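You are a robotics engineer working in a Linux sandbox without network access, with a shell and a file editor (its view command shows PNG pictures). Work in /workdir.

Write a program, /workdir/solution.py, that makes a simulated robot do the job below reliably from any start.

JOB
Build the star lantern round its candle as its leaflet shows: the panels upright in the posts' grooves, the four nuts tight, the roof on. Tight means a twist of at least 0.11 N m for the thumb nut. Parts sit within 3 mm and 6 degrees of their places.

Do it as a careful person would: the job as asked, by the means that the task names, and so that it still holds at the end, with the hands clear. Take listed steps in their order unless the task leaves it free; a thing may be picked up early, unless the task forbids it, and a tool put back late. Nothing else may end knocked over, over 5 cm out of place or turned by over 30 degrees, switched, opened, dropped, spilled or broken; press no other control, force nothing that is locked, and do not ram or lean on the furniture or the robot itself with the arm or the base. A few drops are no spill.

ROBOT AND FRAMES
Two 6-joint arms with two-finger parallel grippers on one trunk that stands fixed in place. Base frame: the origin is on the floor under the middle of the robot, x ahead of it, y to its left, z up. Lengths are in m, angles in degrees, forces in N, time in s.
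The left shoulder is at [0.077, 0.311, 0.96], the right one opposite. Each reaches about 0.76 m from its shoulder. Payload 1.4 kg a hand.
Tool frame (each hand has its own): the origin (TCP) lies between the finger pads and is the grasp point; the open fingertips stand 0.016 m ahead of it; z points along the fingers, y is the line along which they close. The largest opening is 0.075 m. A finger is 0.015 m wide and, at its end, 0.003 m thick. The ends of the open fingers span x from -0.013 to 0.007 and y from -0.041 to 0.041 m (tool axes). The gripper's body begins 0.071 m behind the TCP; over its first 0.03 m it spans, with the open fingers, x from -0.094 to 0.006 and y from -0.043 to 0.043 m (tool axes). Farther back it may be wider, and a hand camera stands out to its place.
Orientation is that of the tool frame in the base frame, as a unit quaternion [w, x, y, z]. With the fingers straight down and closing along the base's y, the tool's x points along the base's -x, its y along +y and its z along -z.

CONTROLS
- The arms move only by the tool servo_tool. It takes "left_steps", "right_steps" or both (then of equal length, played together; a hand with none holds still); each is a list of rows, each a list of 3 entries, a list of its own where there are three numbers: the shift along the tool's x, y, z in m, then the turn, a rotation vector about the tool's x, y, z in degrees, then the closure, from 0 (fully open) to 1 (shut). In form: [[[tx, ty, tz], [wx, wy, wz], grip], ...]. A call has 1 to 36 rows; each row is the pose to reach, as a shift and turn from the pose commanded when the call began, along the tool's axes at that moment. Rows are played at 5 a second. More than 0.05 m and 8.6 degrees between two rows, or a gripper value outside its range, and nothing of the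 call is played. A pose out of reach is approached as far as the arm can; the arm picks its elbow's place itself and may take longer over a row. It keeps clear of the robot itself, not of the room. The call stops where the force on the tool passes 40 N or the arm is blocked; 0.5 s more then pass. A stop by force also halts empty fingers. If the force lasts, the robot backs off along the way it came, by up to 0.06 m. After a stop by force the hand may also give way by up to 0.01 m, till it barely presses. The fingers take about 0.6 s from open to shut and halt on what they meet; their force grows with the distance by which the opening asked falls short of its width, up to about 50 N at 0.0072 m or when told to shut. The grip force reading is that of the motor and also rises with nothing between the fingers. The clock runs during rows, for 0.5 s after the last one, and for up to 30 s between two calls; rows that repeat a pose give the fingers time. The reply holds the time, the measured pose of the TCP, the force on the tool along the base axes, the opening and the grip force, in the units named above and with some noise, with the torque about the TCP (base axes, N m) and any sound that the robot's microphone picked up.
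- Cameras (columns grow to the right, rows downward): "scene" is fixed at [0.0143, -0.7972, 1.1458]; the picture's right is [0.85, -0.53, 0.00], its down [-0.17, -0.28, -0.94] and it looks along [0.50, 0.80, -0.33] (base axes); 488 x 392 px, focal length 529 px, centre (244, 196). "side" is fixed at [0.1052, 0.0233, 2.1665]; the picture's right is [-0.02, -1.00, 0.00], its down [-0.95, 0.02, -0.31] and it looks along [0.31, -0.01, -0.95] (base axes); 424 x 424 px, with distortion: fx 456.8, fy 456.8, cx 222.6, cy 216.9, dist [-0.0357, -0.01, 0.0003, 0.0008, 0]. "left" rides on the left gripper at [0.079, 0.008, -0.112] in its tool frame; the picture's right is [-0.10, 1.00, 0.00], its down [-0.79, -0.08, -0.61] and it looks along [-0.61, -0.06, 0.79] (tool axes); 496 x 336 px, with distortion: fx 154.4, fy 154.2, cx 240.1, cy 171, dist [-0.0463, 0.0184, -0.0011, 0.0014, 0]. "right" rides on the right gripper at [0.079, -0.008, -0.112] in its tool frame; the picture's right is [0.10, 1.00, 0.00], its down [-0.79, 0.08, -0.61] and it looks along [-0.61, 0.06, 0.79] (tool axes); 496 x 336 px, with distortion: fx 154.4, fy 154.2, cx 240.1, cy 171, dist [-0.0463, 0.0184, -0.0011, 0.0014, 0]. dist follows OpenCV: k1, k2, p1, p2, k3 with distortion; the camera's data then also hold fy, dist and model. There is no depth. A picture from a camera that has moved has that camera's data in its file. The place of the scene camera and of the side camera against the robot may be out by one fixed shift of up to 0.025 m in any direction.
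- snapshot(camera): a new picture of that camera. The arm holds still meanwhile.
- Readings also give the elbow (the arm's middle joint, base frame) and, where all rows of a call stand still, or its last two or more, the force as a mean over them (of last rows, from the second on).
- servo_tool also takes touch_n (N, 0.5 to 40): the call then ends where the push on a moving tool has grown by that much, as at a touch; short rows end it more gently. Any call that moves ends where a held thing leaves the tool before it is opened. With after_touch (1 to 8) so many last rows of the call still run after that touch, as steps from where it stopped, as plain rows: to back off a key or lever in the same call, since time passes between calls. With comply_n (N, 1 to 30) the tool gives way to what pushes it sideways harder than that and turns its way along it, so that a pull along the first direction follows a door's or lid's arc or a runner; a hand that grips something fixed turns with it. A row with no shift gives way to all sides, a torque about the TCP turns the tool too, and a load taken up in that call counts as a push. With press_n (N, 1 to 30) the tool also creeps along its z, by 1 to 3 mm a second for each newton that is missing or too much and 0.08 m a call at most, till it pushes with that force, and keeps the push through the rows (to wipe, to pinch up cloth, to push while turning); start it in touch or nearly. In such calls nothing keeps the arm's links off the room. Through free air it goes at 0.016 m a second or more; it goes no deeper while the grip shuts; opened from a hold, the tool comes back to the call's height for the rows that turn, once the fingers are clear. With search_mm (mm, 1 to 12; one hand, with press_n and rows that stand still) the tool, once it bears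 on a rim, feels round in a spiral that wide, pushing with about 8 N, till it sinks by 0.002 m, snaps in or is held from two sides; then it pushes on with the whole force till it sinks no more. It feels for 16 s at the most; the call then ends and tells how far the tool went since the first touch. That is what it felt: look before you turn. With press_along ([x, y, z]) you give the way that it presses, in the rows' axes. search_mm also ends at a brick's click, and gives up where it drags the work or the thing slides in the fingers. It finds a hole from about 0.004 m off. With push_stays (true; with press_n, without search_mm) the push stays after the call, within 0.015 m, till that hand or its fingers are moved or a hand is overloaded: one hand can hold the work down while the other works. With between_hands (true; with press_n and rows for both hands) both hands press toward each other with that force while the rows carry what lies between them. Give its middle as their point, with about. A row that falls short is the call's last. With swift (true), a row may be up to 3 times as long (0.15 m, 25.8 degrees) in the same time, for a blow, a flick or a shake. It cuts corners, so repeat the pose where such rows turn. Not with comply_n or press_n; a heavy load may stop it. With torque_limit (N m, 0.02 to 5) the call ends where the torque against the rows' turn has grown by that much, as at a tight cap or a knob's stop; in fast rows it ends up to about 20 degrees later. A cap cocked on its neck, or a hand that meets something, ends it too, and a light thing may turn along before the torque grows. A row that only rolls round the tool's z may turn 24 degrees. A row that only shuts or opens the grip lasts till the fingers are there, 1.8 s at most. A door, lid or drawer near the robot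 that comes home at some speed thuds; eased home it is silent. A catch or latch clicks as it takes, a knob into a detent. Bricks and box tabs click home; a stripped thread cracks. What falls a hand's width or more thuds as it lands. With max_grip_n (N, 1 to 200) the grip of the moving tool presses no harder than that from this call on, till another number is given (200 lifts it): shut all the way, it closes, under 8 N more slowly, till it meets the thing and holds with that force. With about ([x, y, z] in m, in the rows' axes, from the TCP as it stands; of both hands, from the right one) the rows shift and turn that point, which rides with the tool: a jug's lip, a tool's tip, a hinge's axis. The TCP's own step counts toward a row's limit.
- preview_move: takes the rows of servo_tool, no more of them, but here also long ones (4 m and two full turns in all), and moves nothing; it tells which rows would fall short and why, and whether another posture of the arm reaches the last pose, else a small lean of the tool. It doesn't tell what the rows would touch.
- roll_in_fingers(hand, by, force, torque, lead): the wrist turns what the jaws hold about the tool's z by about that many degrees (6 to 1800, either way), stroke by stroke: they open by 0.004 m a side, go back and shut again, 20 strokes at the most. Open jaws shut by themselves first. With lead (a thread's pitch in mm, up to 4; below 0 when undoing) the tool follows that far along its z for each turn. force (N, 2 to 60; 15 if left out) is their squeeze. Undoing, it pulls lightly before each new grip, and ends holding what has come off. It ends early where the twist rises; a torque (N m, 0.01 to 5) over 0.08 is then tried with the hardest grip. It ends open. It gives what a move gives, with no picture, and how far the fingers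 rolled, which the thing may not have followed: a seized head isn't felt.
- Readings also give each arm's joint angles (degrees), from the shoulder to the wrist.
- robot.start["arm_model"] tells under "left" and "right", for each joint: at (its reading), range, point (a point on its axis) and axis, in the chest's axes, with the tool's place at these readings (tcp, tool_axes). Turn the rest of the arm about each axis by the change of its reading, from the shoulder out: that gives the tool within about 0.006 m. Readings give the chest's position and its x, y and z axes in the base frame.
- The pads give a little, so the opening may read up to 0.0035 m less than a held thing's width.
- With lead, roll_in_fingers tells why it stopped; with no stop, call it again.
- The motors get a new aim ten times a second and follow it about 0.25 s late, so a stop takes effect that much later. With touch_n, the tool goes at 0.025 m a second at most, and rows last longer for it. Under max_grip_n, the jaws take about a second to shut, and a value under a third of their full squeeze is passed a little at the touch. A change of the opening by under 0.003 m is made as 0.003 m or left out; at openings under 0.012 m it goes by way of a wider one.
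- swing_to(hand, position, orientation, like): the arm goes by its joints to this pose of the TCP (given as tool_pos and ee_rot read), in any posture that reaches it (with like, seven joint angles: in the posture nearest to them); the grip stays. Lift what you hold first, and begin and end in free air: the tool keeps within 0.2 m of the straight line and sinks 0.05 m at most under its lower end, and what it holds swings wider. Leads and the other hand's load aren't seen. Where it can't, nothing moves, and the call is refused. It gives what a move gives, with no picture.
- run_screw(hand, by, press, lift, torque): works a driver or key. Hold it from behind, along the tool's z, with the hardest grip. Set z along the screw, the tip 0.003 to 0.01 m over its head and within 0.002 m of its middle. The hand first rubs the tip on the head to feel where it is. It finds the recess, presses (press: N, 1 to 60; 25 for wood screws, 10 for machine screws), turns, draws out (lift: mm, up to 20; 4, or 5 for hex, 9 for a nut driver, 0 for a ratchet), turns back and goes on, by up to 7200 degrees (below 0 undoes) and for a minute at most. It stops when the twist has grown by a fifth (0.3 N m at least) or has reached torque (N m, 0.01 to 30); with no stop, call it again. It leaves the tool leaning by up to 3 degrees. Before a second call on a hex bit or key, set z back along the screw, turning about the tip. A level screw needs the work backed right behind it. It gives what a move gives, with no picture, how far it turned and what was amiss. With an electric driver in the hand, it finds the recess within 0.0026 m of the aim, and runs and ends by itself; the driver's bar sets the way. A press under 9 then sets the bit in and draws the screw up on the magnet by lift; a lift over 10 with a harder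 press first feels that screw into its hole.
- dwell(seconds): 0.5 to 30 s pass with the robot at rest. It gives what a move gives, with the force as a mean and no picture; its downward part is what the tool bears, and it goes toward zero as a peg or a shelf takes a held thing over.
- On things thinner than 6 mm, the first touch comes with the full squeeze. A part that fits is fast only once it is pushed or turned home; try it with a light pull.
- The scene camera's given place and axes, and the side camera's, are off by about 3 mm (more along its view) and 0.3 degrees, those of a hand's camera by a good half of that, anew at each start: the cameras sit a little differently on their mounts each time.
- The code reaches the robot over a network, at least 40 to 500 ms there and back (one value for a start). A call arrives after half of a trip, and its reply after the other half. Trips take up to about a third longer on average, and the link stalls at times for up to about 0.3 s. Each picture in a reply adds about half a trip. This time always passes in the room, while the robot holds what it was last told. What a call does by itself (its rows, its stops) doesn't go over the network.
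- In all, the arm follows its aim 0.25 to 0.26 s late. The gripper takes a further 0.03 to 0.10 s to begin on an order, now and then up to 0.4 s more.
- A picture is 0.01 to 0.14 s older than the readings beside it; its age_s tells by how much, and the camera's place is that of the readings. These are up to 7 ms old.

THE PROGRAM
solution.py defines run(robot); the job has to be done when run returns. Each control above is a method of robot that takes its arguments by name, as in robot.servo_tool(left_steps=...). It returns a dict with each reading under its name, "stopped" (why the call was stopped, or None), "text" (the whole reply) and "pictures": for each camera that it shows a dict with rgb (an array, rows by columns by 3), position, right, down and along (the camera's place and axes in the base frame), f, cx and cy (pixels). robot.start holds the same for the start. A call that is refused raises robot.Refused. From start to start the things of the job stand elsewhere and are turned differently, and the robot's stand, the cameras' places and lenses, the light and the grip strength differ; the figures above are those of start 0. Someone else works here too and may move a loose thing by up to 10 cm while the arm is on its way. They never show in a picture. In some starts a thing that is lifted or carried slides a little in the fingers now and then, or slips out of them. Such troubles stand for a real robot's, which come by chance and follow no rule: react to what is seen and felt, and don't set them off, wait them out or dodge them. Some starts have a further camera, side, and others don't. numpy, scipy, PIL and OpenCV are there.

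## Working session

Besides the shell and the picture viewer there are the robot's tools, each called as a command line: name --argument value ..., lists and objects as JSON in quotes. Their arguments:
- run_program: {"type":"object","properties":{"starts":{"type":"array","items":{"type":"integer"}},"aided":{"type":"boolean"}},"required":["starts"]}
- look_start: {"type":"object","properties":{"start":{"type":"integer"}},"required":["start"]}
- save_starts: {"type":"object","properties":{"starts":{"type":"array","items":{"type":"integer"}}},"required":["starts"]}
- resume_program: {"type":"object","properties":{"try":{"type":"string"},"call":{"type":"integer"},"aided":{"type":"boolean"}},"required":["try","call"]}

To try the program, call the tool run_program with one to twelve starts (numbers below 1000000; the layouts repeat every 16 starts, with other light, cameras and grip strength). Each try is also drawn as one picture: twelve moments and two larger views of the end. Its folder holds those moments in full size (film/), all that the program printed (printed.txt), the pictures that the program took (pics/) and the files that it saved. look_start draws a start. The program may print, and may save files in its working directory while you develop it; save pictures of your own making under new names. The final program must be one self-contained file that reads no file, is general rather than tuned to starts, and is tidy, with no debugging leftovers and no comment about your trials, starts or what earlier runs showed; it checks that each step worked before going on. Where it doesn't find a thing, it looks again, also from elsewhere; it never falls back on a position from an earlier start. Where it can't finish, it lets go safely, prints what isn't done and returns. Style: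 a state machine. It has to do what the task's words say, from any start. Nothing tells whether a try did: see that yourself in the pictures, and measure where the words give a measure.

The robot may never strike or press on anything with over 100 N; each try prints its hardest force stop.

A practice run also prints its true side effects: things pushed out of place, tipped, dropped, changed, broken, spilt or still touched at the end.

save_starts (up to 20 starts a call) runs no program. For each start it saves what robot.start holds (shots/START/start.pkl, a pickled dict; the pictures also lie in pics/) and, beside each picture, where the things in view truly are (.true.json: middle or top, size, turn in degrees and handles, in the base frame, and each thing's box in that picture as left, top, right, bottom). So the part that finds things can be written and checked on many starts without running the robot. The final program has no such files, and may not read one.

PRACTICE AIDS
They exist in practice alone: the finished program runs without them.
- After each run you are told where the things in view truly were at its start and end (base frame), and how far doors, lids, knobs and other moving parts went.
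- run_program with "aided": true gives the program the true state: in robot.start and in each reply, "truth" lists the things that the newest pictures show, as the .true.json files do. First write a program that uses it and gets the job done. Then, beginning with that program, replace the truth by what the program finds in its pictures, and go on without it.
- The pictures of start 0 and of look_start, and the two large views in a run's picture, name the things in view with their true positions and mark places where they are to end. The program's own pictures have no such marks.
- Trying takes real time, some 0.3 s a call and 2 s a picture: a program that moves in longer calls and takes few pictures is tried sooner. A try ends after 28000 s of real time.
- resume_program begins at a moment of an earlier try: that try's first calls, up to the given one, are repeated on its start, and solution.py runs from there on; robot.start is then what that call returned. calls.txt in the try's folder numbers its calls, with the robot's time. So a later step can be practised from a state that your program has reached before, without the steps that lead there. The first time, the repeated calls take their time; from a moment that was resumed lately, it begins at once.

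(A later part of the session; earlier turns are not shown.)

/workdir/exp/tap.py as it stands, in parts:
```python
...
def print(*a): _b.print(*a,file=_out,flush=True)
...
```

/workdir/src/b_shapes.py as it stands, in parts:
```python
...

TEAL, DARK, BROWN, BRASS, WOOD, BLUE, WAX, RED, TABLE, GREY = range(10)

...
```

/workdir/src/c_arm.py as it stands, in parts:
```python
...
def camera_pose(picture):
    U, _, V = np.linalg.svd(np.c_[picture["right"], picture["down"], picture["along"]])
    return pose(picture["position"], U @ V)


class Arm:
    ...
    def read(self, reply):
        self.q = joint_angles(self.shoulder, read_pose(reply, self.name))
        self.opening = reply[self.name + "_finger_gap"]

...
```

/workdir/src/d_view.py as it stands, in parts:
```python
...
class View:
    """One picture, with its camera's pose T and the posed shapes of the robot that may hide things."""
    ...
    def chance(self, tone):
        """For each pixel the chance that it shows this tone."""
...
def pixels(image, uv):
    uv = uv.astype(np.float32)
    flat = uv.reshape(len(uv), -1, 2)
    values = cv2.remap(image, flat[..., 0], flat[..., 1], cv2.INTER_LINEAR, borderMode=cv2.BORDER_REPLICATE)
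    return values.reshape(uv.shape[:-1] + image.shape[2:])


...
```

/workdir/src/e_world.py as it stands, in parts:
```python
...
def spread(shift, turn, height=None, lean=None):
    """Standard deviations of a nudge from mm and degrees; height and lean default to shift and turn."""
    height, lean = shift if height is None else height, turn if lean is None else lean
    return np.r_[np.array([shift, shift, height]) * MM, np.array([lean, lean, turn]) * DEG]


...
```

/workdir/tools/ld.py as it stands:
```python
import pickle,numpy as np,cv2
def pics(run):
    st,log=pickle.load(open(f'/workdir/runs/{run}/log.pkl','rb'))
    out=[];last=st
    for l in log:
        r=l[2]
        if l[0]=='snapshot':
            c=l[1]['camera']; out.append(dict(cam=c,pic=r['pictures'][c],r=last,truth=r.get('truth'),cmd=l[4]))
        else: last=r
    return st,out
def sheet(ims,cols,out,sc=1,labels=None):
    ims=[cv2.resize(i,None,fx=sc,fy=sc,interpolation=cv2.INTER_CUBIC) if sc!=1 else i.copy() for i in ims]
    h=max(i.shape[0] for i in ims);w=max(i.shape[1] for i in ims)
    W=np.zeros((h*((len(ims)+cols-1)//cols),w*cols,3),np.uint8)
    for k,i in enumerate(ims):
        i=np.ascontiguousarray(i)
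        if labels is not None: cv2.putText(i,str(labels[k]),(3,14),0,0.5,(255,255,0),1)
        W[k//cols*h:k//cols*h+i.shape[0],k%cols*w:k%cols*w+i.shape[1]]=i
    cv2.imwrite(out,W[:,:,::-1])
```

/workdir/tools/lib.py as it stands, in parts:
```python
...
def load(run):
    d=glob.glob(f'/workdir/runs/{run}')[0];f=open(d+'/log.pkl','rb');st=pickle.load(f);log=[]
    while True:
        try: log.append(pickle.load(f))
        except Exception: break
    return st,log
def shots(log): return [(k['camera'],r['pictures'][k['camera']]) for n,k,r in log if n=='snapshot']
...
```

```bash
cd /workdir && cat src/c_arm.py src/d_view.py
```

```text
# ---------------------------------------------------------------- arms

UPPER_ARM, FOREARM_SPAN, WRIST_SPAN = 0.264, np.array([-0.06, 0.0, 0.245]), 0.074
TCP = np.array([0.044, 0.0, 0.1664])
LIMITS = np.array([[-140, 140], [-80, 115], [24, 168], [-85.5, 85.5], [-84, 84], [-115, 115]]) * DEG
JOINT_AXES = (2, 1, 1, 1, 0, 2)

# An arm's errors: joint offsets, sag per N m, the shoulder's place, two link lengths,
# the camera's mount, and the play that the last motion has left in the joints.
OFFSETS, SAG, SHOULDER, LINKS, MOUNT, PLAY = (
    slice(0, 6), slice(6, 10), slice(10, 16), slice(16, 18), slice(18, 24), slice(24, 30))
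PLAY_SPREAD = np.array([0.16, 0.04, 0.04, 0.05, 0.07, 0.07]) * DEG
ERROR_SPREAD = np.r_[[2 * DEG] * 6, np.array([0.1, 0.1, 0.4, 0.3]) * DEG, [4 * MM] * 3, [0.7 * DEG] * 3,
                     [1.2 * MM] * 2, [2 * MM] * 3, [0.25 * DEG] * 3, PLAY_SPREAD]


def link_frames(shoulder, q, stretch=(0.0, 0.0)):
    """The frames of the six joints and of the tool. The joints: swing, shoulder, elbow, pitch, side, roll."""
    spans = ((0, 0, 0), (0.02, 0, 0), (0, 0, UPPER_ARM + stretch[0]), FOREARM_SPAN + stretch[1] * UP,
             (0, 0, WRIST_SPAN), (0, 0, 0))
    frames, T = [], shoulder
    for span, axis, angle in zip(spans, JOINT_AXES, q):
        T = T @ pose(span, (rot_x, rot_y, rot_z)[axis](angle))
        frames.append(T)
    return frames + [T @ pose(TCP)]


def joint_angles(shoulder, T, stretch=(0.0, 0.0)):
    """The joint angles for one tool pose or a stack of them; NaN out of reach."""
    T = inv(shoulder) @ T
    R = T[..., :3, :3]
    wrist = T[..., :3, 3] - R @ TCP
    swing = np.arctan2(wrist[..., 1], wrist[..., 0])
    c, s = np.cos(swing)[..., None], np.sin(swing)[..., None]
    ahead, across = c * R[..., 0, :] + s * R[..., 1, :], c * R[..., 1, :] - s * R[..., 0, :]
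    pitch = np.arctan2(ahead[..., 2], R[..., 2, 2]) % (2 * np.pi)
    u = np.hypot(wrist[..., 0], wrist[..., 1]) - 0.02 - WRIST_SPAN * np.sin(pitch)
    v = wrist[..., 2] - WRIST_SPAN * np.cos(pitch)
    span = FOREARM_SPAN + stretch[1] * UP
    upper, fore, crook = UPPER_ARM + stretch[0], norm(span), np.arctan2(-span[0], span[2])
    bend = (u * u + v * v - upper ** 2 - fore ** 2) / (2 * upper * fore)
    bend = np.arccos(np.where(np.abs(bend) <= 1, bend, np.nan))
    lean = np.arctan2(u, v) - np.arctan2(fore * np.sin(bend), upper + fore * np.cos(bend))
    return np.stack([swing, lean, bend + crook, pitch - lean - bend - crook,
                     -np.arcsin(np.clip(across[..., 2], -1, 1)), np.arctan2(across[..., 0], across[..., 1])], -1)


def gravity_torques(q):
    """What the arm's weight puts on the shoulder, elbow, pitch and side joints, in N m."""
    a1, a2, a3, side = q[..., 1], q[..., 1] + q[..., 2], q[..., 1:4].sum(-1), q[..., 4]
    pitch = (0.98 + 0.53 * np.cos(side)) * np.sin(a3)
    elbow = pitch + 17.7 * (0.245 * np.sin(a2) - 0.06 * np.cos(a2))
    return np.stack([elbow + 7.4 * np.sin(a1), elbow, pitch, 0.53 * np.cos(a3) * np.sin(side)], -1)


def twists(T):
    """The matrix that turns a nudge of pose T into a twist about the world's origin."""
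    J = np.eye(6)
    J[:3, 3:] = skew(T[:3, 3])
    return J


def spun(R):
    return np.kron(np.eye(2), R)


def read_pose(reply, hand):
    w, x, y, z = reply[hand + "_ee_rot"]
    return pose(reply[hand + "_tool_pos"], Rotation.from_quat([x, y, z, w]).as_matrix())


def camera_pose(picture):
    U, _, V = np.linalg.svd(np.c_[picture["right"], picture["down"], picture["along"]])
    return pose(picture["position"], U @ V)


class Arm:
    """What is known of one arm: its readings, and the errors between them and its true pose."""

    def __init__(self, name, start, first):
        self.name, self.side = name, 1 if name == "left" else -1
        self.shoulder = pose((0.06, 0.3 * self.side, 0.96))
        self.states = slice(first, first + len(ERROR_SPREAD))
        self.errors = np.zeros(len(ERROR_SPREAD))
        self.aim = read_pose(start, name)
        self.mount = inv(self.aim) @ camera_pose(start["pictures"][name])
        self.closure, self.held = 0.0, None
        self.read(start)

    def read(self, reply):
        self.q = joint_angles(self.shoulder, read_pose(reply, self.name))
        self.opening = reply[self.name + "_finger_gap"]

    def bends(self, q):
        more = np.zeros(np.shape(q))
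        more[..., 1:5] = gravity_torques(q) * self.errors[SAG]
        return self.errors[OFFSETS] + more

    def frames(self, q=None):
        """The true frames at the readings q, or as the arm stands."""
        q, play = (self.q, self.errors[PLAY]) if q is None else (q, 0)
        return link_frames(nudged(self.shoulder, self.errors[SHOULDER]), q + self.bends(q) + play,
                           self.errors[LINKS])

    def tool(self, q=None):
        return self.frames(q)[-1]

    def eye(self):
        """The camera's true pose in the tool's frame."""
        return nudged(self.mount, self.errors[MOUNT])

    def solve(self, T):
        """The readings at which the tool truly stands at T; NaN where it cannot."""
        q = joint_angles(nudged(self.shoulder, self.errors[SHOULDER]), T, self.errors[LINKS])
        q = q - self.bends(q)
        return np.where(((q > LIMITS[:, 0]) & (q < LIMITS[:, 1])).all(-1, keepdims=True), q, np.nan)

    def slopes(self, camera=False):
        """The twist of the tool, or of its camera, for a change of each error."""
        frames = self.frames()
        J = np.zeros((6, len(ERROR_SPREAD)))
        for i, (T, axis) in enumerate(zip(frames, JOINT_AXES)):
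            J[:, i] = np.r_[np.cross(T[:3, 3], T[:3, axis]), T[:3, axis]]
        J[:, SAG] = J[:, 1:5] * gravity_torques(self.q)
        J[:, SHOULDER] = twists(frames[0])
        J[:3, LINKS] = np.c_[frames[1][:3, 2], frames[2][:3, 2]]
        J[:, PLAY] = J[:, OFFSETS]
        if camera:
            J[:, MOUNT] = twists(frames[-1] @ self.eye()) @ spun(frames[-1][:3, :3])
        return J

    def bodies(self, q=None, opening=None):
        """The posed shapes of the hand, its camera, the wrist and the forearm."""
        frames = self.frames(q)
        hand = gripper_shape(round((self.opening if opening is None else opening) / MM))
        return [(hand, frames[6]), (CAMERA, frames[6]), (WRIST, frames[3]), (FOREARM, frames[2])]


def tool_pose(place, heading, tilt, roll=0.0):
    """Fingers down, leaning by tilt towards heading, then rolled about their own axis."""
    return pose(place, rot_z(heading) @ rot_y(np.pi - tilt) @ rot_z(roll))


# ---------------------------------------------------------------- pictures

# Per tone: the mean of log(red / green), log(blue / green) and log(green), and their spreads,
# in a picture that is balanced on the mat.
TONES = np.array([
    [-0.30, -0.05, 4.75, 0.08, 0.06, 0.45]] + [[0, 0, 0, 1, 1, 1]] * 9)


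def colour_features(rgb):
    logs = np.log(cv2.GaussianBlur(rgb.astype(np.float32), (0, 0), 0.6) + 6)
    return np.dstack([logs[..., 0] - logs[..., 1], logs[..., 2] - logs[..., 1], logs[..., 1]])


class View:
    """One picture, with its camera's pose T and the posed shapes of the robot that may hide things."""

    def __init__(self, picture):
        self.rgb = np.ascontiguousarray(picture["rgb"])
        self.size = np.array(self.rgb.shape[1::-1])
        self.focal = np.array([picture["f"], picture.get("fy", picture["f"])])
        self.centre = np.array([picture["cx"], picture["cy"]]) - 0.5
        self.dist = np.array(picture.get("dist", np.zeros(5)), float)
        self.T, self.screens, self.maps = camera_pose(picture), [], {}

    @property
    def eye(self):
        return self.T[:3, 3]

    def project(self, points):
        """The points' pixels, and which of them lie within the picture."""
        P = (points - self.eye) @ self.T[:3, :3]
        z = np.maximum(P[..., 2], 1e-3)
        x, y = np.clip(P[..., 0] / z, -3, 3), np.clip(P[..., 1] / z, -3, 3)
        k1, k2, p1, p2, k3 = self.dist
        r2 = x * x + y * y
        near = np.minimum(r2, 4)
        radial = 1 + near * (k1 + near * (k2 + near * k3))
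        uv = np.stack([x * radial + 2 * p1 * x * y + p2 * (r2 + 2 * x * x),
                       y * radial + p1 * (r2 + 2 * y * y) + 2 * p2 * x * y], -1) * self.focal + self.centre
        return uv, (P[..., 2] > 0.02) & (r2 < 3.5) & ((uv > 2) & (uv < self.size - 3)).all(-1)

    def chance(self, tone):
        """For each pixel the chance that it shows this tone."""
        if tone not in self.maps:
            f = colour_features(self.rgb)
            self.maps[tone] = (1 / (1 + np.exp(-(-f[..., 0] - 0.13) / 0.03)) * (f[..., 1] < 0.2) * (f[..., 2] > 3.6)
                               ).astype(np.float32) if tone == TEAL else np.full(f.shape[:2], 0.5, np.float32)
        return self.maps[tone]


def pixels(image, uv):
    uv = uv.astype(np.float32)
    flat = uv.reshape(len(uv), -1, 2)
    values = cv2.remap(image, flat[..., 0], flat[..., 1], cv2.INTER_LINEAR, borderMode=cv2.BORDER_REPLICATE)
    return values.reshape(uv.shape[:-1] + image.shape[2:])


def in_sight(eye, points, screens):
    """Which points are not hidden from eye. A screen is a shape, its pose and a margin."""
    free = np.ones(len(points), bool)
    rays = points - eye
    lengths = np.linalg.norm(rays, axis=1)
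    for shape, T, grow in screens:
        centre, radius = apply(T, shape.centre) - eye, shape.radius + 2 * abs(grow)
        along = rays @ centre / lengths
        near = free & (centre @ centre - along ** 2 < radius ** 2) & (along > -radius) & (along - radius < lengths)
        if near.any():
            back = inv(T)
            free[near] = ~shape.blocks(apply(back, eye), apply(back, points[near]), grow)
    return free


class Outline:
    """Points on the visible edges of a posed shape, and where the picture shows these edges."""

    def __init__(self, view, shape, T, screens, reach):
        eye = apply(inv(T), view.eye)
        rays = eye - (shape.a + shape.b) / 2
        one, other = (rays * shape.one_face).sum(1) > 0, (rays * shape.other_face).sum(1) > 0
        rim = one != other
        shown = np.nonzero(np.where(shape.smooth | (reach > 4), rim, one | other))[0]
        run, rays = shape.b[shown] - shape.a[shown], rays[shown]
        length = np.linalg.norm(np.cross(run, rays), axis=1) / (rays * rays).sum(1) * view.focal[0]
        count = np.clip(np.round(length / 2.5 + 0.3), 0, 60).astype(int)
        edge = np.repeat(shown, count)
        part = (np.arange(len(edge)) - np.repeat(np.cumsum(count) - count, count) + 0.5) / np.repeat(count, count)
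        points = apply(T, shape.a[edge] + part[:, None] * (shape.b[edge] - shape.a[edge]))
        uv, good = view.project(points)
        good[good] = in_sight(view.eye, points[good], screens + [(shape, T, -0.4 * MM)])
        edge, self.points, self.uv = edge[good], points[good], uv[good]
        self.rim, self.tone = rim[edge], shape.tone[edge]
        if len(edge) < 4:
            self.points = self.points[:0]
            return
        moves = (view.project(self.points[:, None] + 1e-5 * np.eye(3))[0] - self.uv[:, None]) / 1e-5
        self.along = unit(np.einsum("nk,nkd->nd", (shape.b[edge] - shape.a[edge]) @ T[:3, :3].T, moves))
        self.across = self.along[:, ::-1] * [-1, 1]
        slope = np.einsum("nkd,nd->nk", moves, self.across)
        outward = (shape.one_face[edge] + shape.other_face[edge]) @ T[:3, :3].T
        flip = np.where((slope * outward).sum(1) < 0, -1, 1)[:, None]
        self.across, slope = self.across * flip, slope * flip
        self.slopes = np.c_[slope, np.cross(self.points, slope)]
        self.shift, self.strength = (self.by_tone if reach > 4 else self.by_contrast)(view, reach)

    def __len__(self):
        return len(self.points)

    def profiles(self, view, steps):
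        uv = self.uv[:, None] + steps[:, None] * self.across[:, None]
        chance = np.zeros(uv.shape[:2])
        for tone in np.unique(self.tone):
            chance[self.tone == tone] = pixels(view.chance(tone), uv[self.tone == tone])
        return uv, chance

    def by_tone(self, view, reach):
        """Where the shape's tone ends, seen from inside."""
        width = int(np.clip(reach / 2, 3, 8))
        steps = np.arange(-int(reach) - width, int(reach) + width) + 0.5
        total = np.pad(np.cumsum(self.profiles(view, steps)[1], axis=1), ((0, 0), (1, 0)))
        drop = (2 * total[:, width:-width] - total[:, :-2 * width] - total[:, 2 * width:]) / width
        places = np.arange(-int(reach), int(reach) + 1)
        best = (drop * np.exp(-0.5 * (places / reach) ** 2)).argmax(1)
        return places[best].astype(float), np.clip(drop[np.arange(len(best)), best] * 1.5, 0, 1) ** 2

    def by_contrast(self, view, reach):
        """The likeliest step of colour across each edge, to a fraction of a pixel."""
        steps = np.arange(-np.ceil(reach) - 2, np.ceil(reach) + 2.1, 0.5)
        uv, chance = self.profiles(view, steps)
        image = view.rgb.astype(np.float32)
        colour = sum(pixels(image, uv + k * self.along[:, None]) for k in (-1, 0, 1)) / 3
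        step = colour[:, 5:-1] - colour[:, 1:-5]
        step -= 0.6 * self.rim[:, None, None] * step.mean(2, keepdims=True)
        step = np.linalg.norm(step, axis=2)
        gate = np.where(self.rim[:, None], 0.15 + 0.85 * chance[:, :-8] * (1 - 0.6 * chance[:, 8:]), 0.5)
        before, here, after, places = step[:, :-2], step[:, 1:-1], step[:, 2:], steps[4:-4]
        strength = ((here >= after) & (here > before)) * gate * here ** 2 / (here ** 2 + 12 ** 2)
        best = (strength * np.sqrt(here) * np.exp(-0.5 * (places / reach) ** 2)).argmax(1)
        at = np.arange(len(best)), best
        bend = np.minimum(before[at] - 2 * here[at] + after[at], -1e-6)
        return places[best] + np.clip(0.25 * (before[at] - after[at]) / bend, -0.5, 0.5), strength[at]

    def evidence(self, twist, tolerance):
        """Information matrix and vector about the shape's twist against the camera.

        Points that miss by more than tolerance pixels after the given twist count little,
        and the points of one outline are not independent: more of them add less and less.
        """
        miss = self.shift - self.slopes @ twist
        weight = self.strength / (1 + (miss / tolerance) ** 2) ** 2
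        weight = weight / (1 + weight.sum() / 50) / (0.6 * tolerance) ** 2
        return self.slopes.T @ (self.slopes * weight[:, None]), self.slopes.T @ (weight * self.shift)

    def support(self):
        """How much of the outline the picture bears out, in points."""
        return float((self.strength * np.exp(-0.5 * (self.shift / 0.6) ** 2)).sum()) if len(self) else 0.0


def tone_match(view, shape, T, screens):
    """The visible area of a posed shape in pixels, and the share of it that has the shape's tones."""
    points, normals = apply(T, shape.skin[:, :3]), shape.skin[:, 3:6] @ T[:3, :3].T
    rays = view.eye - points
    area = (rays * normals).sum(1) / np.linalg.norm(rays, axis=1) ** 3 * shape.patch * view.focal[0] ** 2
    uv, good = view.project(points)
    good &= area > 0
    good[good] = in_sight(view.eye, points[good], screens + [(shape, T, -0.4 * MM)])
    total, matched = area[good].sum(), 0.0
    for tone in np.unique(shape.skin[good, 6]):
        of_tone = good & (shape.skin[:, 6] == tone)
        matched += area[of_tone] @ pixels(view.chance(int(tone)), uv[of_tone])
    return total, matched / max(total, 1e-9)
```

```bash
cd /workdir && cat src/e_world.py exp/tap.py exp/e4.py tools/lib.py tools/c1.py
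```

```text
# ---------------------------------------------------------------- the filter

def spread(shift, turn, height=None, lean=None):
    """Standard deviations of a nudge from mm and degrees; height and lean default to shift and turn."""
    height, lean = shift if height is None else height, turn if lean is None else lean
    return np.r_[np.array([shift, shift, height]) * MM, np.array([lean, lean, turn]) * DEG]


class Thing:
    """A part, or the mat. Its pose is kept in the frame of what carries it: a hand, the base or nothing."""

    def __init__(self, kind, first):
        self.kind, self.shape = kind, SHAPES[kind]
        self.states = slice(first, first + 6)
        self.local, self.carrier = None, None

    @property
    def known(self):
        return self.local is not None

    def parent(self):
        if self.carrier is None:
            return np.eye(4)
        return self.carrier.tool() if isinstance(self.carrier, Arm) else self.carrier.T

    @property
    def T(self):
        return self.parent() @ self.local


class World:
    """A Kalman filter over both arms' errors and the poses of all things."""

    KIT = ["mat", "base", "cup", "candle", "frame", "roof"] + ["post", "panel", "nut"] * 4

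    def __init__(self, start):
        n = len(ERROR_SPREAD)
        self.arms = [Arm(name, start, i * n) for i, name in enumerate(HANDS)]
        self.things = [Thing(kind, 2 * n + 6 * i) for i, kind in enumerate(self.KIT)]
        self.mat, self.base = self.things[:2]
        self.P = np.diag(np.r_[ERROR_SPREAD, ERROR_SPREAD, np.zeros(6 * len(self.KIT))] ** 2)

    def parts(self, kind=None):
        return [thing for thing in self.things[1:] if thing.known and kind in (None, thing.kind)]

    def other(self, arm):
        return self.arms[arm is self.arms[0]]

    def forget(self, states, deviations):
        self.P[states, :] = self.P[:, states] = 0
        self.P[states, states] = np.diag(np.square(deviations))

    def put(self, thing, T, deviations):
        thing.local, thing.carrier = T, None
        self.forget(thing.states, deviations)

    def loosen(self, thing, deviations):
        self.P[thing.states, thing.states] += np.diag(np.square(deviations))

    def moved(self, arm):
        """A motion leaves a new, unknown play in the joints."""
        arm.errors[PLAY] = 0
        self.forget(slice(arm.states.start + PLAY.start, arm.states.stop), PLAY_SPREAD)

    def slopes(self, owner, camera=False):
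        """The twist of a thing, a tool or its camera for a change of each state."""
        J = np.zeros((6, len(self.P)))
        if isinstance(owner, Arm):
            J[:, owner.states] = owner.slopes(camera)
        elif owner is not None:
            J += self.slopes(owner.carrier)
            J[:, owner.states] = twists(owner.T) @ spun(owner.parent()[:3, :3])
        return J

    def hand_over(self, thing, carrier):
        """From now on the thing moves with carrier."""
        T, J = thing.T, self.slopes(thing)
        thing.carrier = carrier
        thing.local = inv(thing.parent()) @ T
        F = np.eye(len(self.P))
        F[thing.states] = np.linalg.solve(twists(T) @ spun(thing.parent()[:3, :3]), J - self.slopes(carrier))
        self.P = F @ self.P @ F.T

    def shift_states(self, d):
        for arm in self.arms:
            arm.errors = arm.errors + d[arm.states]
        for thing in self.things:
            if thing.known:
                thing.local = nudged(thing.local, d[thing.states])

    def screens(self, but=None):
        """The shapes on the table that may hide a thing."""
        screens = [(thing.shape, thing.T, 0.2 * MM) for thing in self.parts() if thing is not but]
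        return screens + [(STANDS, self.mat.T, 0.0), (self.mat.shape, self.mat.T, -2 * MM), (PLATFORM, np.eye(4), 0.01)]

    def place_view(self, view, arm):
        view.T = arm.tool() @ arm.eye()
        view.screens = [(arm.bodies()[0][0], arm.tool(), 1.5 * MM)]
        view.screens += [(shape, T, 3 * MM) for shape, T in self.other(arm).bodies()]

    def blur(self, view, thing, J):
        """How far off the thing's corners may appear, in pixels."""
        points = apply(thing.T, corners(thing.shape.low, thing.shape.high))
        C = J @ self.P @ J.T
        moves = [np.c_[np.eye(3), -skew(point)] for point in points]
        return view.focal[0] * np.mean([np.sqrt(np.trace(M @ C @ M.T) / 2) / max(norm(point - view.eye), 0.05)
                                        for M, point in zip(moves, points)])

    def observe(self, view, arm, things):
        """Updates the filter by the things' edges in a picture of this arm's camera."""
        total, P = np.zeros(len(self.P)), self.P
        self.place_view(view, arm)
        eye = self.slopes(arm, camera=True)
        slopes = [self.slopes(thing) - eye for thing in things]
        reaches = np.clip([2.5 * self.blur(view, thing, J) for thing, J in zip(things, slopes)], 2.5, 40)
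        while True:
            found = [(Outline(view, thing.shape, thing.T, view.screens + self.screens(thing), reach), J, reach)
                     for thing, J, reach in zip(things, slopes, reaches)]
            found = [entry for entry in found if len(entry[0])]
            if not found:
                return
            J = np.vstack([entry[1] for entry in found])
            PJ, step = self.P @ J.T, np.zeros(len(total))
            for ease in (2.5, 1.5, 1.0):
                A, b = zip(*(outline.evidence(Jk @ step, ease * (0.25 + 0.2 * reach)) for outline, Jk, reach in found))
                A = block_diag(*A)
                gain = np.linalg.solve((np.eye(len(J)) + A @ J @ PJ).T, PJ.T).T
                step = gain @ (np.concatenate(b) + A @ J @ total) - total
            P = self.P - gain @ A @ PJ.T
            total += step
            self.shift_states(step)
            self.place_view(view, arm)
            if reaches.max() <= 1.5:
                break
            reaches = np.maximum(reaches * 0.6, 1.5)
        self.P = (P + P.T) / 2


import pickle as _pickle, builtins as _b, time as _time
class Tap:
    def __init__(s,robot):
        s._r=robot; s.start=robot.start; s.Refused=robot.Refused; s._f=open('log.pkl','wb'); s.n=0
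        _pickle.dump(dict(robot.start),s._f); s.last=dict(robot.start); s.truth=robot.start.get('truth')
    def __getattr__(s,name):
        def f(**k):
            r=getattr(s._r,name)(**k); s.n+=1; s.last.update(r)
            _pickle.dump((name,k,dict(r)),s._f); s._f.flush(); return r
        return f
_out=open('out.txt','w')
def print(*a): _b.print(*a,file=_out,flush=True)
np.set_printoptions(precision=3,suppress=True,linewidth=170)
def play(robot,arm,path):
    for i in range(0,len(path),36):
        rows=[]
        for q in path[i:i+36]:
            T=link_frames(arm.shoulder,q)[-1];D=inv(arm.aim)@T
            rows.append([D[:3,3].tolist(),(rot_log(D[:3,:3])/DEG).tolist(),arm.closure])
        r=robot.servo_tool(**{arm.name+'_steps':rows});arm.aim=T;arm.read(r)
        if r['stopped'] or any('reach' in k for k in r): print('STOP',r['text']);arm.aim=read_pose(r,arm.name)
def glide(arm,q1):
    q0=joint_angles(arm.shoulder,arm.aim)
    Ts=[link_frames(arm.shoulder,q)[-1] for q in np.linspace(q0,q1,9)]
    d=np.array([offset(a,b) for a,b in zip(Ts,Ts[1:])])
    n=int(1.5*8*max(np.linalg.norm(d[:,:3],axis=1).max()/.045,np.linalg.norm(d[:,3:],axis=1).max()/(8*DEG)))+2
    u=np.arange(1,n+1)/n
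    return list(q0+np.outer(u*u*(3-2*u),q1-q0))+[q1]
def view(arm,point,tilt,side,roll,z):
    d=point-arm.shoulder[:3,3];R=rot_z(np.arctan2(d[1],d[0]))@rot_y(np.pi-tilt*DEG)@rot_x(side*DEG)@rot_z(roll*DEG)
    look=R@[-.3,0,.95];m=R@arm.mount[:3,3];dist=(point[2]-m[2]-z)/look[2]
    return pose(point-dist*look-m,R)
def run(robot):
    robot=Tap(robot);st=robot.start
    fr=[t for t in st['truth'] if t['name']=='top frame'][0];y=(fr['yaw']+90)*DEG
    mat=pose(np.r_[fr['centre'][:2],MAT_Z]-rot_z(y)@[.07,-.29,0],rot_z(y))
    arms=[Arm(h,st,0) for h in HANDS]
    park=lambda a:np.array([-a.side*5,-10,95,70,0,0])*DEG
    play(robot,arms[0],glide(arms[0],park(arms[0])))
    for arm in arms[::-1]:
        s=-arm.side
        for x,y,tilt,side,roll,z in((-130,-110,0,0,0,.97),(-120,-330,-5,0,0,.96),(-20,-330,15,0,80,.97),(40,-260,20,0,0,.96),(-20,-200,15,0,-80,.96),(40,-40,20,0,0,.96),(-60,-20,10,15,50,.95),(-100,-200,10,-15,-40,.95)):
            p=apply(mat,np.array([x,y*s,0])*MM)
            for more in range(0,40,5):
                T=view(arm,p,tilt+more,side*s,roll*s,z);q=arm.solve(T)
                if np.isnan(q[0]): continue
                c=min(min(gap_between(b,B,ROOM,mat,.1),gap_between(b,B,PLATFORM,np.eye(4),.1)) for b,B in arm.bodies(q))
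                if c>.04: break
            else: print('skip',arm.name,x,y);continue
            print(arm.name,x,y,more,T[:3,3],np.degrees(q).round(),round(c,3))
            play(robot,arm,glide(arm,q));robot.snapshot(camera=arm.name)
        play(robot,arm,glide(arm,park(arm)))
    robot.snapshot(camera='scene')
import glob,pickle,sys,time,json,os
for _f in sorted(glob.glob('/workdir/src/[a-y]_*.py')): exec(compile(open(_f).read(),_f,'exec'))
sys.path.insert(0,'/workdir/tools')
from ld import sheet
np.set_printoptions(precision=3,suppress=True,linewidth=170)
def load(run):
    d=glob.glob(f'/workdir/runs/{run}')[0];f=open(d+'/log.pkl','rb');st=pickle.load(f);log=[]
    while True:
        try: log.append(pickle.load(f))
        except Exception: break
    return st,log
def shots(log): return [(k['camera'],r['pictures'][k['camera']]) for n,k,r in log if n=='snapshot']
KIND={'lantern base':'base','candle cup':'cup','battery candle':'candle','grooved post':'post','star panel':'panel','top frame':'frame','lantern roof':'roof','thumb nut':'nut'}
def truth_poses(tr):
    out=[]
    for t in tr:
        k=KIND[t['name']];R=rot_z(t['yaw']*DEG);c=np.array(t['centre'])
        out.append((k,pose(c-[0,0,t['size'][2]/2],R),t['tilt']))
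    return out
def truth_mat(tr):
    fr=[t for t in tr if t['name']=='top frame'][0];y=(fr['yaw']+90)*DEG
    return pose(np.r_[fr['centre'][:2],MAT_Z]-rot_z(y)@[.07,-.29,0],rot_z(y))
def draw(w,v,sc=2,things=None):
    im=cv2.resize(v.rgb,None,fx=sc,fy=sc,interpolation=cv2.INTER_CUBIC)
    for t in things or [t for t in w.things if t.known]:
        o=Outline(v,t.shape,t.T,v.screens+w.screens(t),1.5)
        if len(o):
            for uv,d,s in zip(o.uv,o.shift,o.strength):
                cv2.circle(im,tuple(np.round(((uv+.5)*sc-.5)*16).astype(int)),12,(0,255,255) if abs(d)<.7 and s>.1 else (255,0,255),-1,cv2.LINE_AA,4)
    return im
exec(open('/workdir/tools/lib.py').read())
def fit(run):
    st,log=load(run);w=World(st)
    w.put(w.mat,truth_mat(st['truth']),spread(1,.3,.01,.001))
    for k,T,tilt in truth_poses(st['truth']):
        if tilt>5: continue
        t=[t for t in w.things if t.kind==k and not t.known][0]
        if k!='panel': T[2,3]={'frame':.758}.get(k,.749 if T[2,3]>.745 else .74)
        w.put(t,T,spread(.6,.5,.2,3 if k=='panel' else .01))
    V=[]
    for n,k,r in log:
        if n=='snapshot':
            if k['camera'] in HANDS: V.append((View(r['pictures'][k['camera']]),w.arms[HANDS.index(k['camera'])],[(a.q,a.opening) for a in w.arms]))
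        else:
            for a in w.arms: a.read(r)
    for p in range(3):
        for v,a,qs in V:
            for b,(q,o) in zip(w.arms,qs): b.q,b.opening=q,o
            if p==0: v.q=joint_angles(a.shoulder,v.T@inv(a.mount))
            a.q=v.q;w.moved(a);w.observe(v,a,[w.mat] if p==0 else [t for t in w.things if t.known])
        if p==0:
            for a in w.arms: w.P[a.states,a.states]+=np.diag((ERROR_SPREAD*.1)**2)
    return w,V
if __name__=='__main__':
  for run in sys.argv[1:]:
    t0=time.time();w,V=fit(run);print(run,time.time()-t0)
    for a in w.arms: print(a.name,np.degrees(a.errors[:10]).round(2),(a.errors[10:13]*1e3).round(1),np.degrees(a.errors[13:16]).round(2),(a.errors[16:21]*1e3).round(1),np.degrees(a.errors[21:24]).round(2))
    print('support',[round(sum(o.support() for o in os_)/sum(len(o) for o in os_),2) for v,a,_ in V for os_ in [[Outline(v,t.shape,t.T,v.screens+w.screens(t),1.5) for t in w.things if t.known]]])
    pickle.dump((w,[v for v,a,_ in V],[a.name for v,a,_ in V]),open(f'/tmp/fit_{run}.pkl','wb'))
  sheet([draw(w,V[i][0]) for i in (0,5,11,13)],2,'view/a.png')
```

```bash
cd /workdir && cat tools/ld.py tools/tr2.py tools/c2.py tools/c3.py tools/dry.py; python tools/tr2.py; ls /tmp/fit_* 
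```

```text
import pickle,numpy as np,cv2
def pics(run):
    st,log=pickle.load(open(f'/workdir/runs/{run}/log.pkl','rb'))
    out=[];last=st
    for l in log:
        r=l[2]
        if l[0]=='snapshot':
            c=l[1]['camera']; out.append(dict(cam=c,pic=r['pictures'][c],r=last,truth=r.get('truth'),cmd=l[4]))
        else: last=r
    return st,out
def sheet(ims,cols,out,sc=1,labels=None):
    ims=[cv2.resize(i,None,fx=sc,fy=sc,interpolation=cv2.INTER_CUBIC) if sc!=1 else i.copy() for i in ims]
    h=max(i.shape[0] for i in ims);w=max(i.shape[1] for i in ims)
    W=np.zeros((h*((len(ims)+cols-1)//cols),w*cols,3),np.uint8)
    for k,i in enumerate(ims):
        i=np.ascontiguousarray(i)
        if labels is not None: cv2.putText(i,str(labels[k]),(3,14),0,0.5,(255,255,0),1)
        W[k//cols*h:k//cols*h+i.shape[0],k%cols*w:k%cols*w+i.shape[1]]=i
    cv2.imwrite(out,W[:,:,::-1])
import json,glob,pickle,sys
import numpy as np
for s in range(16):
    T={}
    for f in glob.glob(f'shots/{s}/pics/*.true.json'):
        for t in json.load(open(f))['things']:
            T[(t['name'],tuple(t['centre']))]=t
    d=pickle.load(open(f'shots/{s}/start.pkl','rb'))
    fr=[t for t in T.values() if t['name']=='top frame'][0]
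    y=np.radians(fr['yaw']+90);R=np.array([[np.cos(y),-np.sin(y)],[np.sin(y),np.cos(y)]])
    c=np.array(fr['centre'][:2])-R@[.07,-.29]
    o=f'{s} mat {c.round(3)} {fr["yaw"]+90:.0f} side={"side" in d["pictures"]} |'
    for k in sorted(T):
        t=T[k]
        if t['name'] in('grooved post','star panel','top frame'): continue
        o+=f' {t["name"].split()[-1]}({t["centre"][0]*1e3:.0f},{t["centre"][1]*1e3:.0f}'+(f',yaw{t["yaw"]%90:.0f}' if 'base' in t['name'] else '')+(f',T{t["tilt"]}' if t['tilt'] else '')+(',tbl' if t['foot_top_z'][0]<.745 else '')+')'
    print(o)
exec(open('/workdir/tools/lib.py').read())
D={};names='TEAL DARK BROWN BRASS WOOD BLUE WAX RED TABLE GREY'.split()
rng=np.random.default_rng(0)
for f in sorted(glob.glob('/tmp/fit_006*')):
    w,V,N=pickle.load(open(f,'rb'));gm={}
    for v,n in zip(V,N):
        F=colour_features(v.rgb);out={}
        for t in w.things:
            if not t.known: continue
            s=t.shape;P=apply(t.T,s.skin[:,:3]);nn=s.skin[:,3:6]@t.T[:3,:3].T;r=v.eye-P;uv,g=v.project(P);g&=((unit(r)*nn).sum(1)>.3)&(np.linalg.norm(r,axis=1)<.42)
            g[g]=in_sight(v.eye,P[g],v.screens+[(a,b,c+(.002 if c>0 else 0)) for a,b,c in w.screens(t)]+[(s,t.T,-.0004)])
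            o=Outline(v,s,t.T,v.screens+w.screens(t),5)
            if len(o) and g.any(): g[g]=np.linalg.norm(uv[g][:,None]-o.uv,axis=2).min(1)>(2 if t.kind!='nut' else 1.5)
            for tone in np.unique(s.skin[g,6]): out.setdefault(int(tone),[]).append(pixels(F,uv[g&(s.skin[:,6]==tone)]))
        P=apply(w.mat.T,np.c_[rng.uniform(-.19,.17,100),rng.uniform(.40,.5,100)*rng.choice([-1,1],100),np.full(100,-.009)]);uv,g=v.project(P);g[g]=in_sight(v.eye,P[g],v.screens+w.screens())
        if g.any(): out[TABLE]=[pixels(F,uv[g])]
        out[GREY]=[F[250:330:8,220:270:8].reshape(-1,3)]
        m=np.median(np.vstack(out[TEAL]),0);gm.setdefault(n,[]).append(m)
        for k,x in out.items(): D.setdefault(k,[]).append(np.c_[np.vstack(x)-m,np.full(sum(map(len,x)),len(D.get('id',[])))])
    D.setdefault('id',[]).append(f)
    print(f[-11:-4],*[f'{n} {np.mean(g,0).round(2)} sd {np.std(g,0).round(2)}' for n,g in gm.items()])
D.pop('id');D={k:np.vstack(x) for k,x in D.items()};pickle.dump(D,open('/tmp/col.pkl','wb'))
for k in sorted(D): print(names[k],len(D[k]),*[np.percentile(D[k][:,i],[5,25,50,75,95]).round(2) for i in range(3)])
col=[(0,160,160),(70,30,0),(170,90,40),(255,200,0),(255,120,200),(0,0,255),(0,255,0),(255,0,0),(150,150,255),(90,90,90)]
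im=np.full((900,1900,3),255,np.uint8)
for r in range(3000):
    for k in D:
        x=D[k][rng.integers(len(D[k]))]
        cv2.circle(im,(int(250+x[0]*420),int(330-x[1]*300)),1,col[k],-1);cv2.circle(im,(int(1600+x[1]*220),int(280-x[2]*280)),1,col[k],-1)
cv2.imwrite('view/a.png',im[:,:,::-1])
import pickle,numpy as np
D=pickle.load(open('/tmp/col.pkl','rb'));names='TEAL DARK BROWN BRASS WOOD BLUE WAX RED TABLE GREY'.split()
D[2]=np.vstack([D[1],D[2]]);D.pop(1);D[5]=D[5][D[5][:,1]>.3]
for k in sorted(D):
    x=D[k][~np.isin(D[k][:,3],(2,5))];keep=np.ones(len(x),bool)
    for it in range(4):
        A=np.c_[np.ones(len(x)),x[:,2]];c=np.linalg.lstsq(A[keep],x[keep,:2],rcond=None)[0];r=x[:,:2]-A@c;C=np.cov(r[keep].T);keep=(r@np.linalg.inv(C)*r).sum(1)<12
    s=np.sqrt(np.diag(C));print(names[k],c[0].round(3),c[1].round(3),s.round(3),round(C[0,1]/s[0]/s[1],2),x[keep,2].mean().round(2),x[keep,2].std().round(2),keep.mean().round(2))
import pickle,os,sys,numpy as np
os.makedirs('/tmp/dry',exist_ok=True);os.chdir('/tmp/dry')
import json,glob
g={};exec(open('/workdir/solution.py').read(),g)
class R:
    Refused=Exception
    def servo_tool(s,**k):
        for n,rows in k.items():
            a=np.array([r[0]+r[1] for r in [[[0]*3,[0]*3]]+rows]);assert np.linalg.norm(np.diff(a[:,:3],axis=0),axis=1).max()<.05
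        return s.start
    def snapshot(s,**k): return {}
for s in (0,8,11):
    r=R();r.start=pickle.load(open(f'/workdir/shots/{s}/start.pkl','rb'));r.start['truth']=json.load(open(f'/workdir/shots/{s}/pics/000_side.true.json'))['things']
    g['run'](r)
print(open('out.txt').read())
0 mat [ 0.535 -0.03 ] 0 side=True | candle(412,316) cup(430,-51) base(569,-149,yaw59) roof(430,-422,T14,tbl) nut(440,-296) nut(459,73) nut(460,-118)
1 mat [0.538 0.133] 2 side=True | candle(353,424) cup(430,345) base(569,148,yaw73) roof(419,-206) nut(372,289) nut(429,239) nut(509,46)
2 mat [0.485 0.02 ] 0 side=True | candle(615,444,T90,tbl) cup(326,250) base(505,20,yaw0) roof(424,-239) nut(325,122) nut(438,-310) nut(460,-75)
3 mat [ 0.488 -0.013] 1 side=True | candle(393,315) cup(299,91,T24,tbl) base(522,17,yaw73) roof(329,-203) nut(335,-317) nut(468,-215) nut(471,-131)
4 mat [0.531 0.123] 0 side=True | candle(363,113) cup(450,-70) base(475,140,yaw61) roof(411,-238) nut(414,-143) nut(525,7) nut(564,20)
5 mat [0.535 0.12 ] 0 side=True | candle(401,133) cup(365,50) base(526,139,yaw38) roof(381,-195) nut(343,143,T35,tbl) nut(463,319) nut(505,-122)
6 mat [0.535 0.02 ] 0 side=True | candle(394,119) cup(390,339) base(580,39,yaw11) roof(451,-232) nut(338,-105,tbl) nut(431,-336) nut(435,-58)
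7 mat [0.488 0.055] -1 side=True | candle(379,152) cup(412,388) base(529,13,yaw64) roof(350,-256) nut(347,-58) nut(363,43) nut(463,-266)
8 mat [ 0.477 -0.132] 0 side=True | candle(299,-203) cup(411,253,T27,tbl) base(517,-112,yaw56) roof(310,-468) nut(314,-311) nut(330,-76) nut(386,-347)
9 mat [ 0.529 -0.036] -1 side=True | candle(438,251) cup(385,-20) base(498,-19,yaw5) roof(538,-200) nut(386,-326) nut(453,-156) nut(553,91)
10 mat [0.53 0.06] 1 side=True | candle(460,170) cup(377,124) base(527,39,yaw68) roof(433,-194) nut(368,-114) nut(521,-72) nut(551,-315)
11 mat [0.385 0.17 ] 0 side=True | candle(254,115) cup(307,-1) base(422,205,yaw86) roof(339,-186) nut(186,-110,tbl) nut(274,-102) nut(384,57)
12 mat [ 0.48  -0.087] 1 side=True | candle(304,129) cup(305,-152) base(524,-116,yaw10) roof(447,-413) nut(345,-350) nut(372,-255) nut(385,-130)
13 mat [ 0.485 -0.08 ] 0 side=True | candle(326,243) cup(392,-94) base(509,-164,yaw84) roof(338,-373) nut(328,99) nut(452,-6) nut(482,-473,tbl)
14 mat [ 0.527 -0.054] 0 side=True | candle(462,83) cup(406,6) base(561,-124,yaw65) roof(362,-362) nut(366,-139) nut(458,-296) nut(472,-334)
15 mat [ 0.542 -0.037] 1 side=True | candle(523,196) cup(426,256) base(503,-72,yaw88) roof(381,-336) nut(403,-438,T90,tbl) nut(455,44) nut(503,-197)
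/tmp/fit_006_start16.pkl
/tmp/fit_006_start17.pkl
/tmp/fit_006_start19.pkl
/tmp/fit_006_start20.pkl
/tmp/fit_006_start21.pkl
/tmp/fit_006_start22.pkl
/tmp/fit_006_start23.pkl
/tmp/fit_006_start24.pkl
/tmp/fit_006_start25.pkl
/tmp/fit_006_start26.pkl
/tmp/fit_006_start27.pkl
/tmp/fit_006_start34.pkl
```

View /workdir/start0/pics/000_scene.png

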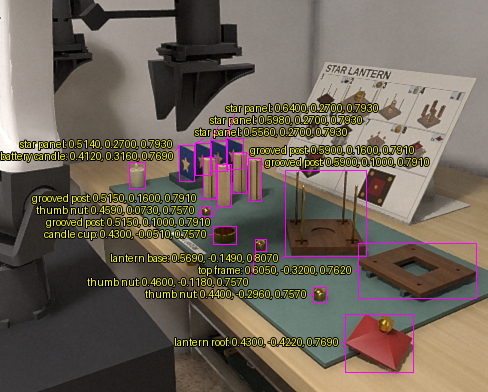

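View /workdir/start0/pics/000_right.png

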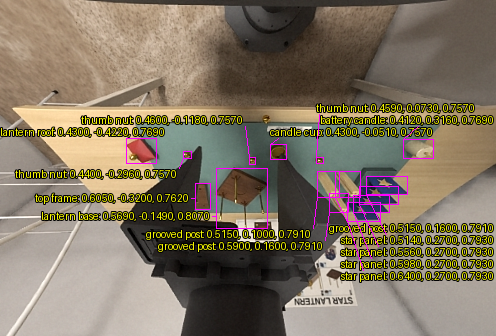

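```bash
cd /workdir && python - <<'EOF'
import re
p='src/b_shapes.py';s=open(p).read()
s=s.replace("TEAL, DARK, BROWN, BRASS, WOOD, BLUE, WAX, RED, TABLE, GREY = range(10)","TEAL, BROWN, BRASS, WOOD, BLUE, WAX, RED, TABLE, GREY = range(9)").replace("DARK","BROWN")
open(p,'w').write(s)
p='src/d_view.py';s=open(p).read()
a=s.index("# Per tone:");b=s.index("class View:")
s=s[:a]+'''# Colours are log(red / green), log(blue / green) and log(green), less those of the mat.
# Per tone: the first two, their change with the third, their spreads and correlation,
# then the third and its spread.
TONES = np.array([
    [0.000, 0.000, -0.025, 0.017, 0.035, 0.030, -0.3, -0.05, 0.30],
    [0.550, -0.326, 0.039, -0.065, 0.060, 0.075, -0.7, -0.68, 0.30],
    [0.358, -0.650, -0.091, 0.450, 0.110, 0.210, -0.7, -0.35, 0.42],
    [0.336, -0.264, -0.045, 0.073, 0.035, 0.040, -0.6, 0.00, 0.32],
    [-0.181, 0.600, -0.059, 0.037, 0.080, 0.130, -0.5, -0.93, 0.32],
    [0.250, -0.165, 0.001, 0.070, 0.028, 0.030, -0.6, 0.31, 0.30],
    [0.880, 0.020, -0.177, 0.049, 0.150, 0.050, -0.2, -0.75, 0.35],
    [0.338, -0.226, -0.048, 0.060, 0.022, 0.028, -0.4, 0.29, 0.26],
    [0.186, 0.059, -0.044, 0.033, 0.045, 0.045, -0.2, -0.90, 0.55]], np.float32)


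def balanced_colours(rgb):
    logs = np.log(cv2.GaussianBlur(rgb.astype(np.float32), (0, 0), 0.6) + 6)
    colours = np.dstack([logs[..., 0] - logs[..., 1], logs[..., 2] - logs[..., 1], logs[..., 1]])
    some, mat = colours[::3, ::3].reshape(-1, 3), np.array([-0.175, -0.08, 4.75], np.float32)
    for window in ((0.11, 0.12, 0.7), (0.05, 0.05, 0.5), (0.03, 0.03, 0.4)):
        near = some[(np.abs(some - mat) < window).all(1)]
        if len(near) > 30:
            mat = np.median(near, axis=0)
    return colours - mat


def tone_chances(rgb):
    """For each tone a map of the chance that a pixel shows it."""
    red, blue, light = np.moveaxis(balanced_colours(rgb), 2, 0).copy()
    odds = []
    for u, v, du, dv, su, sv, r, level, sl in TONES:
        a, b = (red - u - du * light) / su, (blue - v - dv * light) / sv
        off = (a * a - 2 * r * a * b + b * b) / (1 - r * r) + ((light - level) / sl) ** 2
        odds.append((1 + off / 12) ** -7.5 / (su * sv * sl * np.sqrt(1 - r * r)))
    chances = np.array(odds) / (sum(odds) + 1)
    chances[WOOD] += 0.6 * chances[TABLE] + 0.4 * chances[WAX]
    return chances


'''+s[b:]
a=s.index("    def chance(self, tone):");b=s.index("def pixels(")
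s=s[:a].rstrip()+"\n\n\n"+s[b:]
s=s.replace("self.T, self.screens, self.maps = camera_pose(picture), [], {}","self.chances = tone_chances(self.rgb)\n        self.T, self.screens = camera_pose(picture), []")
s=s.replace("view.chance(tone)","view.chances[tone]").replace("view.chance(int(tone))","view.chances[int(tone)]")
open(p,'w').write(s)
EOF
cat > tools/k1.py <<'EOF'
exec(open('/workdir/tools/lib.py').read())
col=np.array([(0,130,130),(110,50,10),(255,220,0),(255,120,200),(0,0,255),(0,255,0),(255,0,0),(150,150,255),(90,90,90)],np.float32)
ims=[]
for run,i in (('006_start34',9),('006_start19',8),('006_start22',1),('006_start27',3)):
    st,log=load(run);p=shots(log)[i][1];t0=time.time();v=View(p);print(time.time()-t0,v.chances.dtype)
    c=v.chances.copy();c[WOOD]-=.6*c[TABLE]+.4*c[WAX]
    ims+=[v.rgb,np.einsum('khw,kc->hwc',c,col).clip(0,255).astype(np.uint8)]
sheet(ims,4,'view/a.png')
EOF
export OMP_NUM_THREADS=1 OPENBLAS_NUM_THREADS=1; python tools/k1.py
```

```text
0.044313907623291016 float32
0.028760671615600586 float32
0.023984909057617188 float32
0.030910491943359375 float32
```

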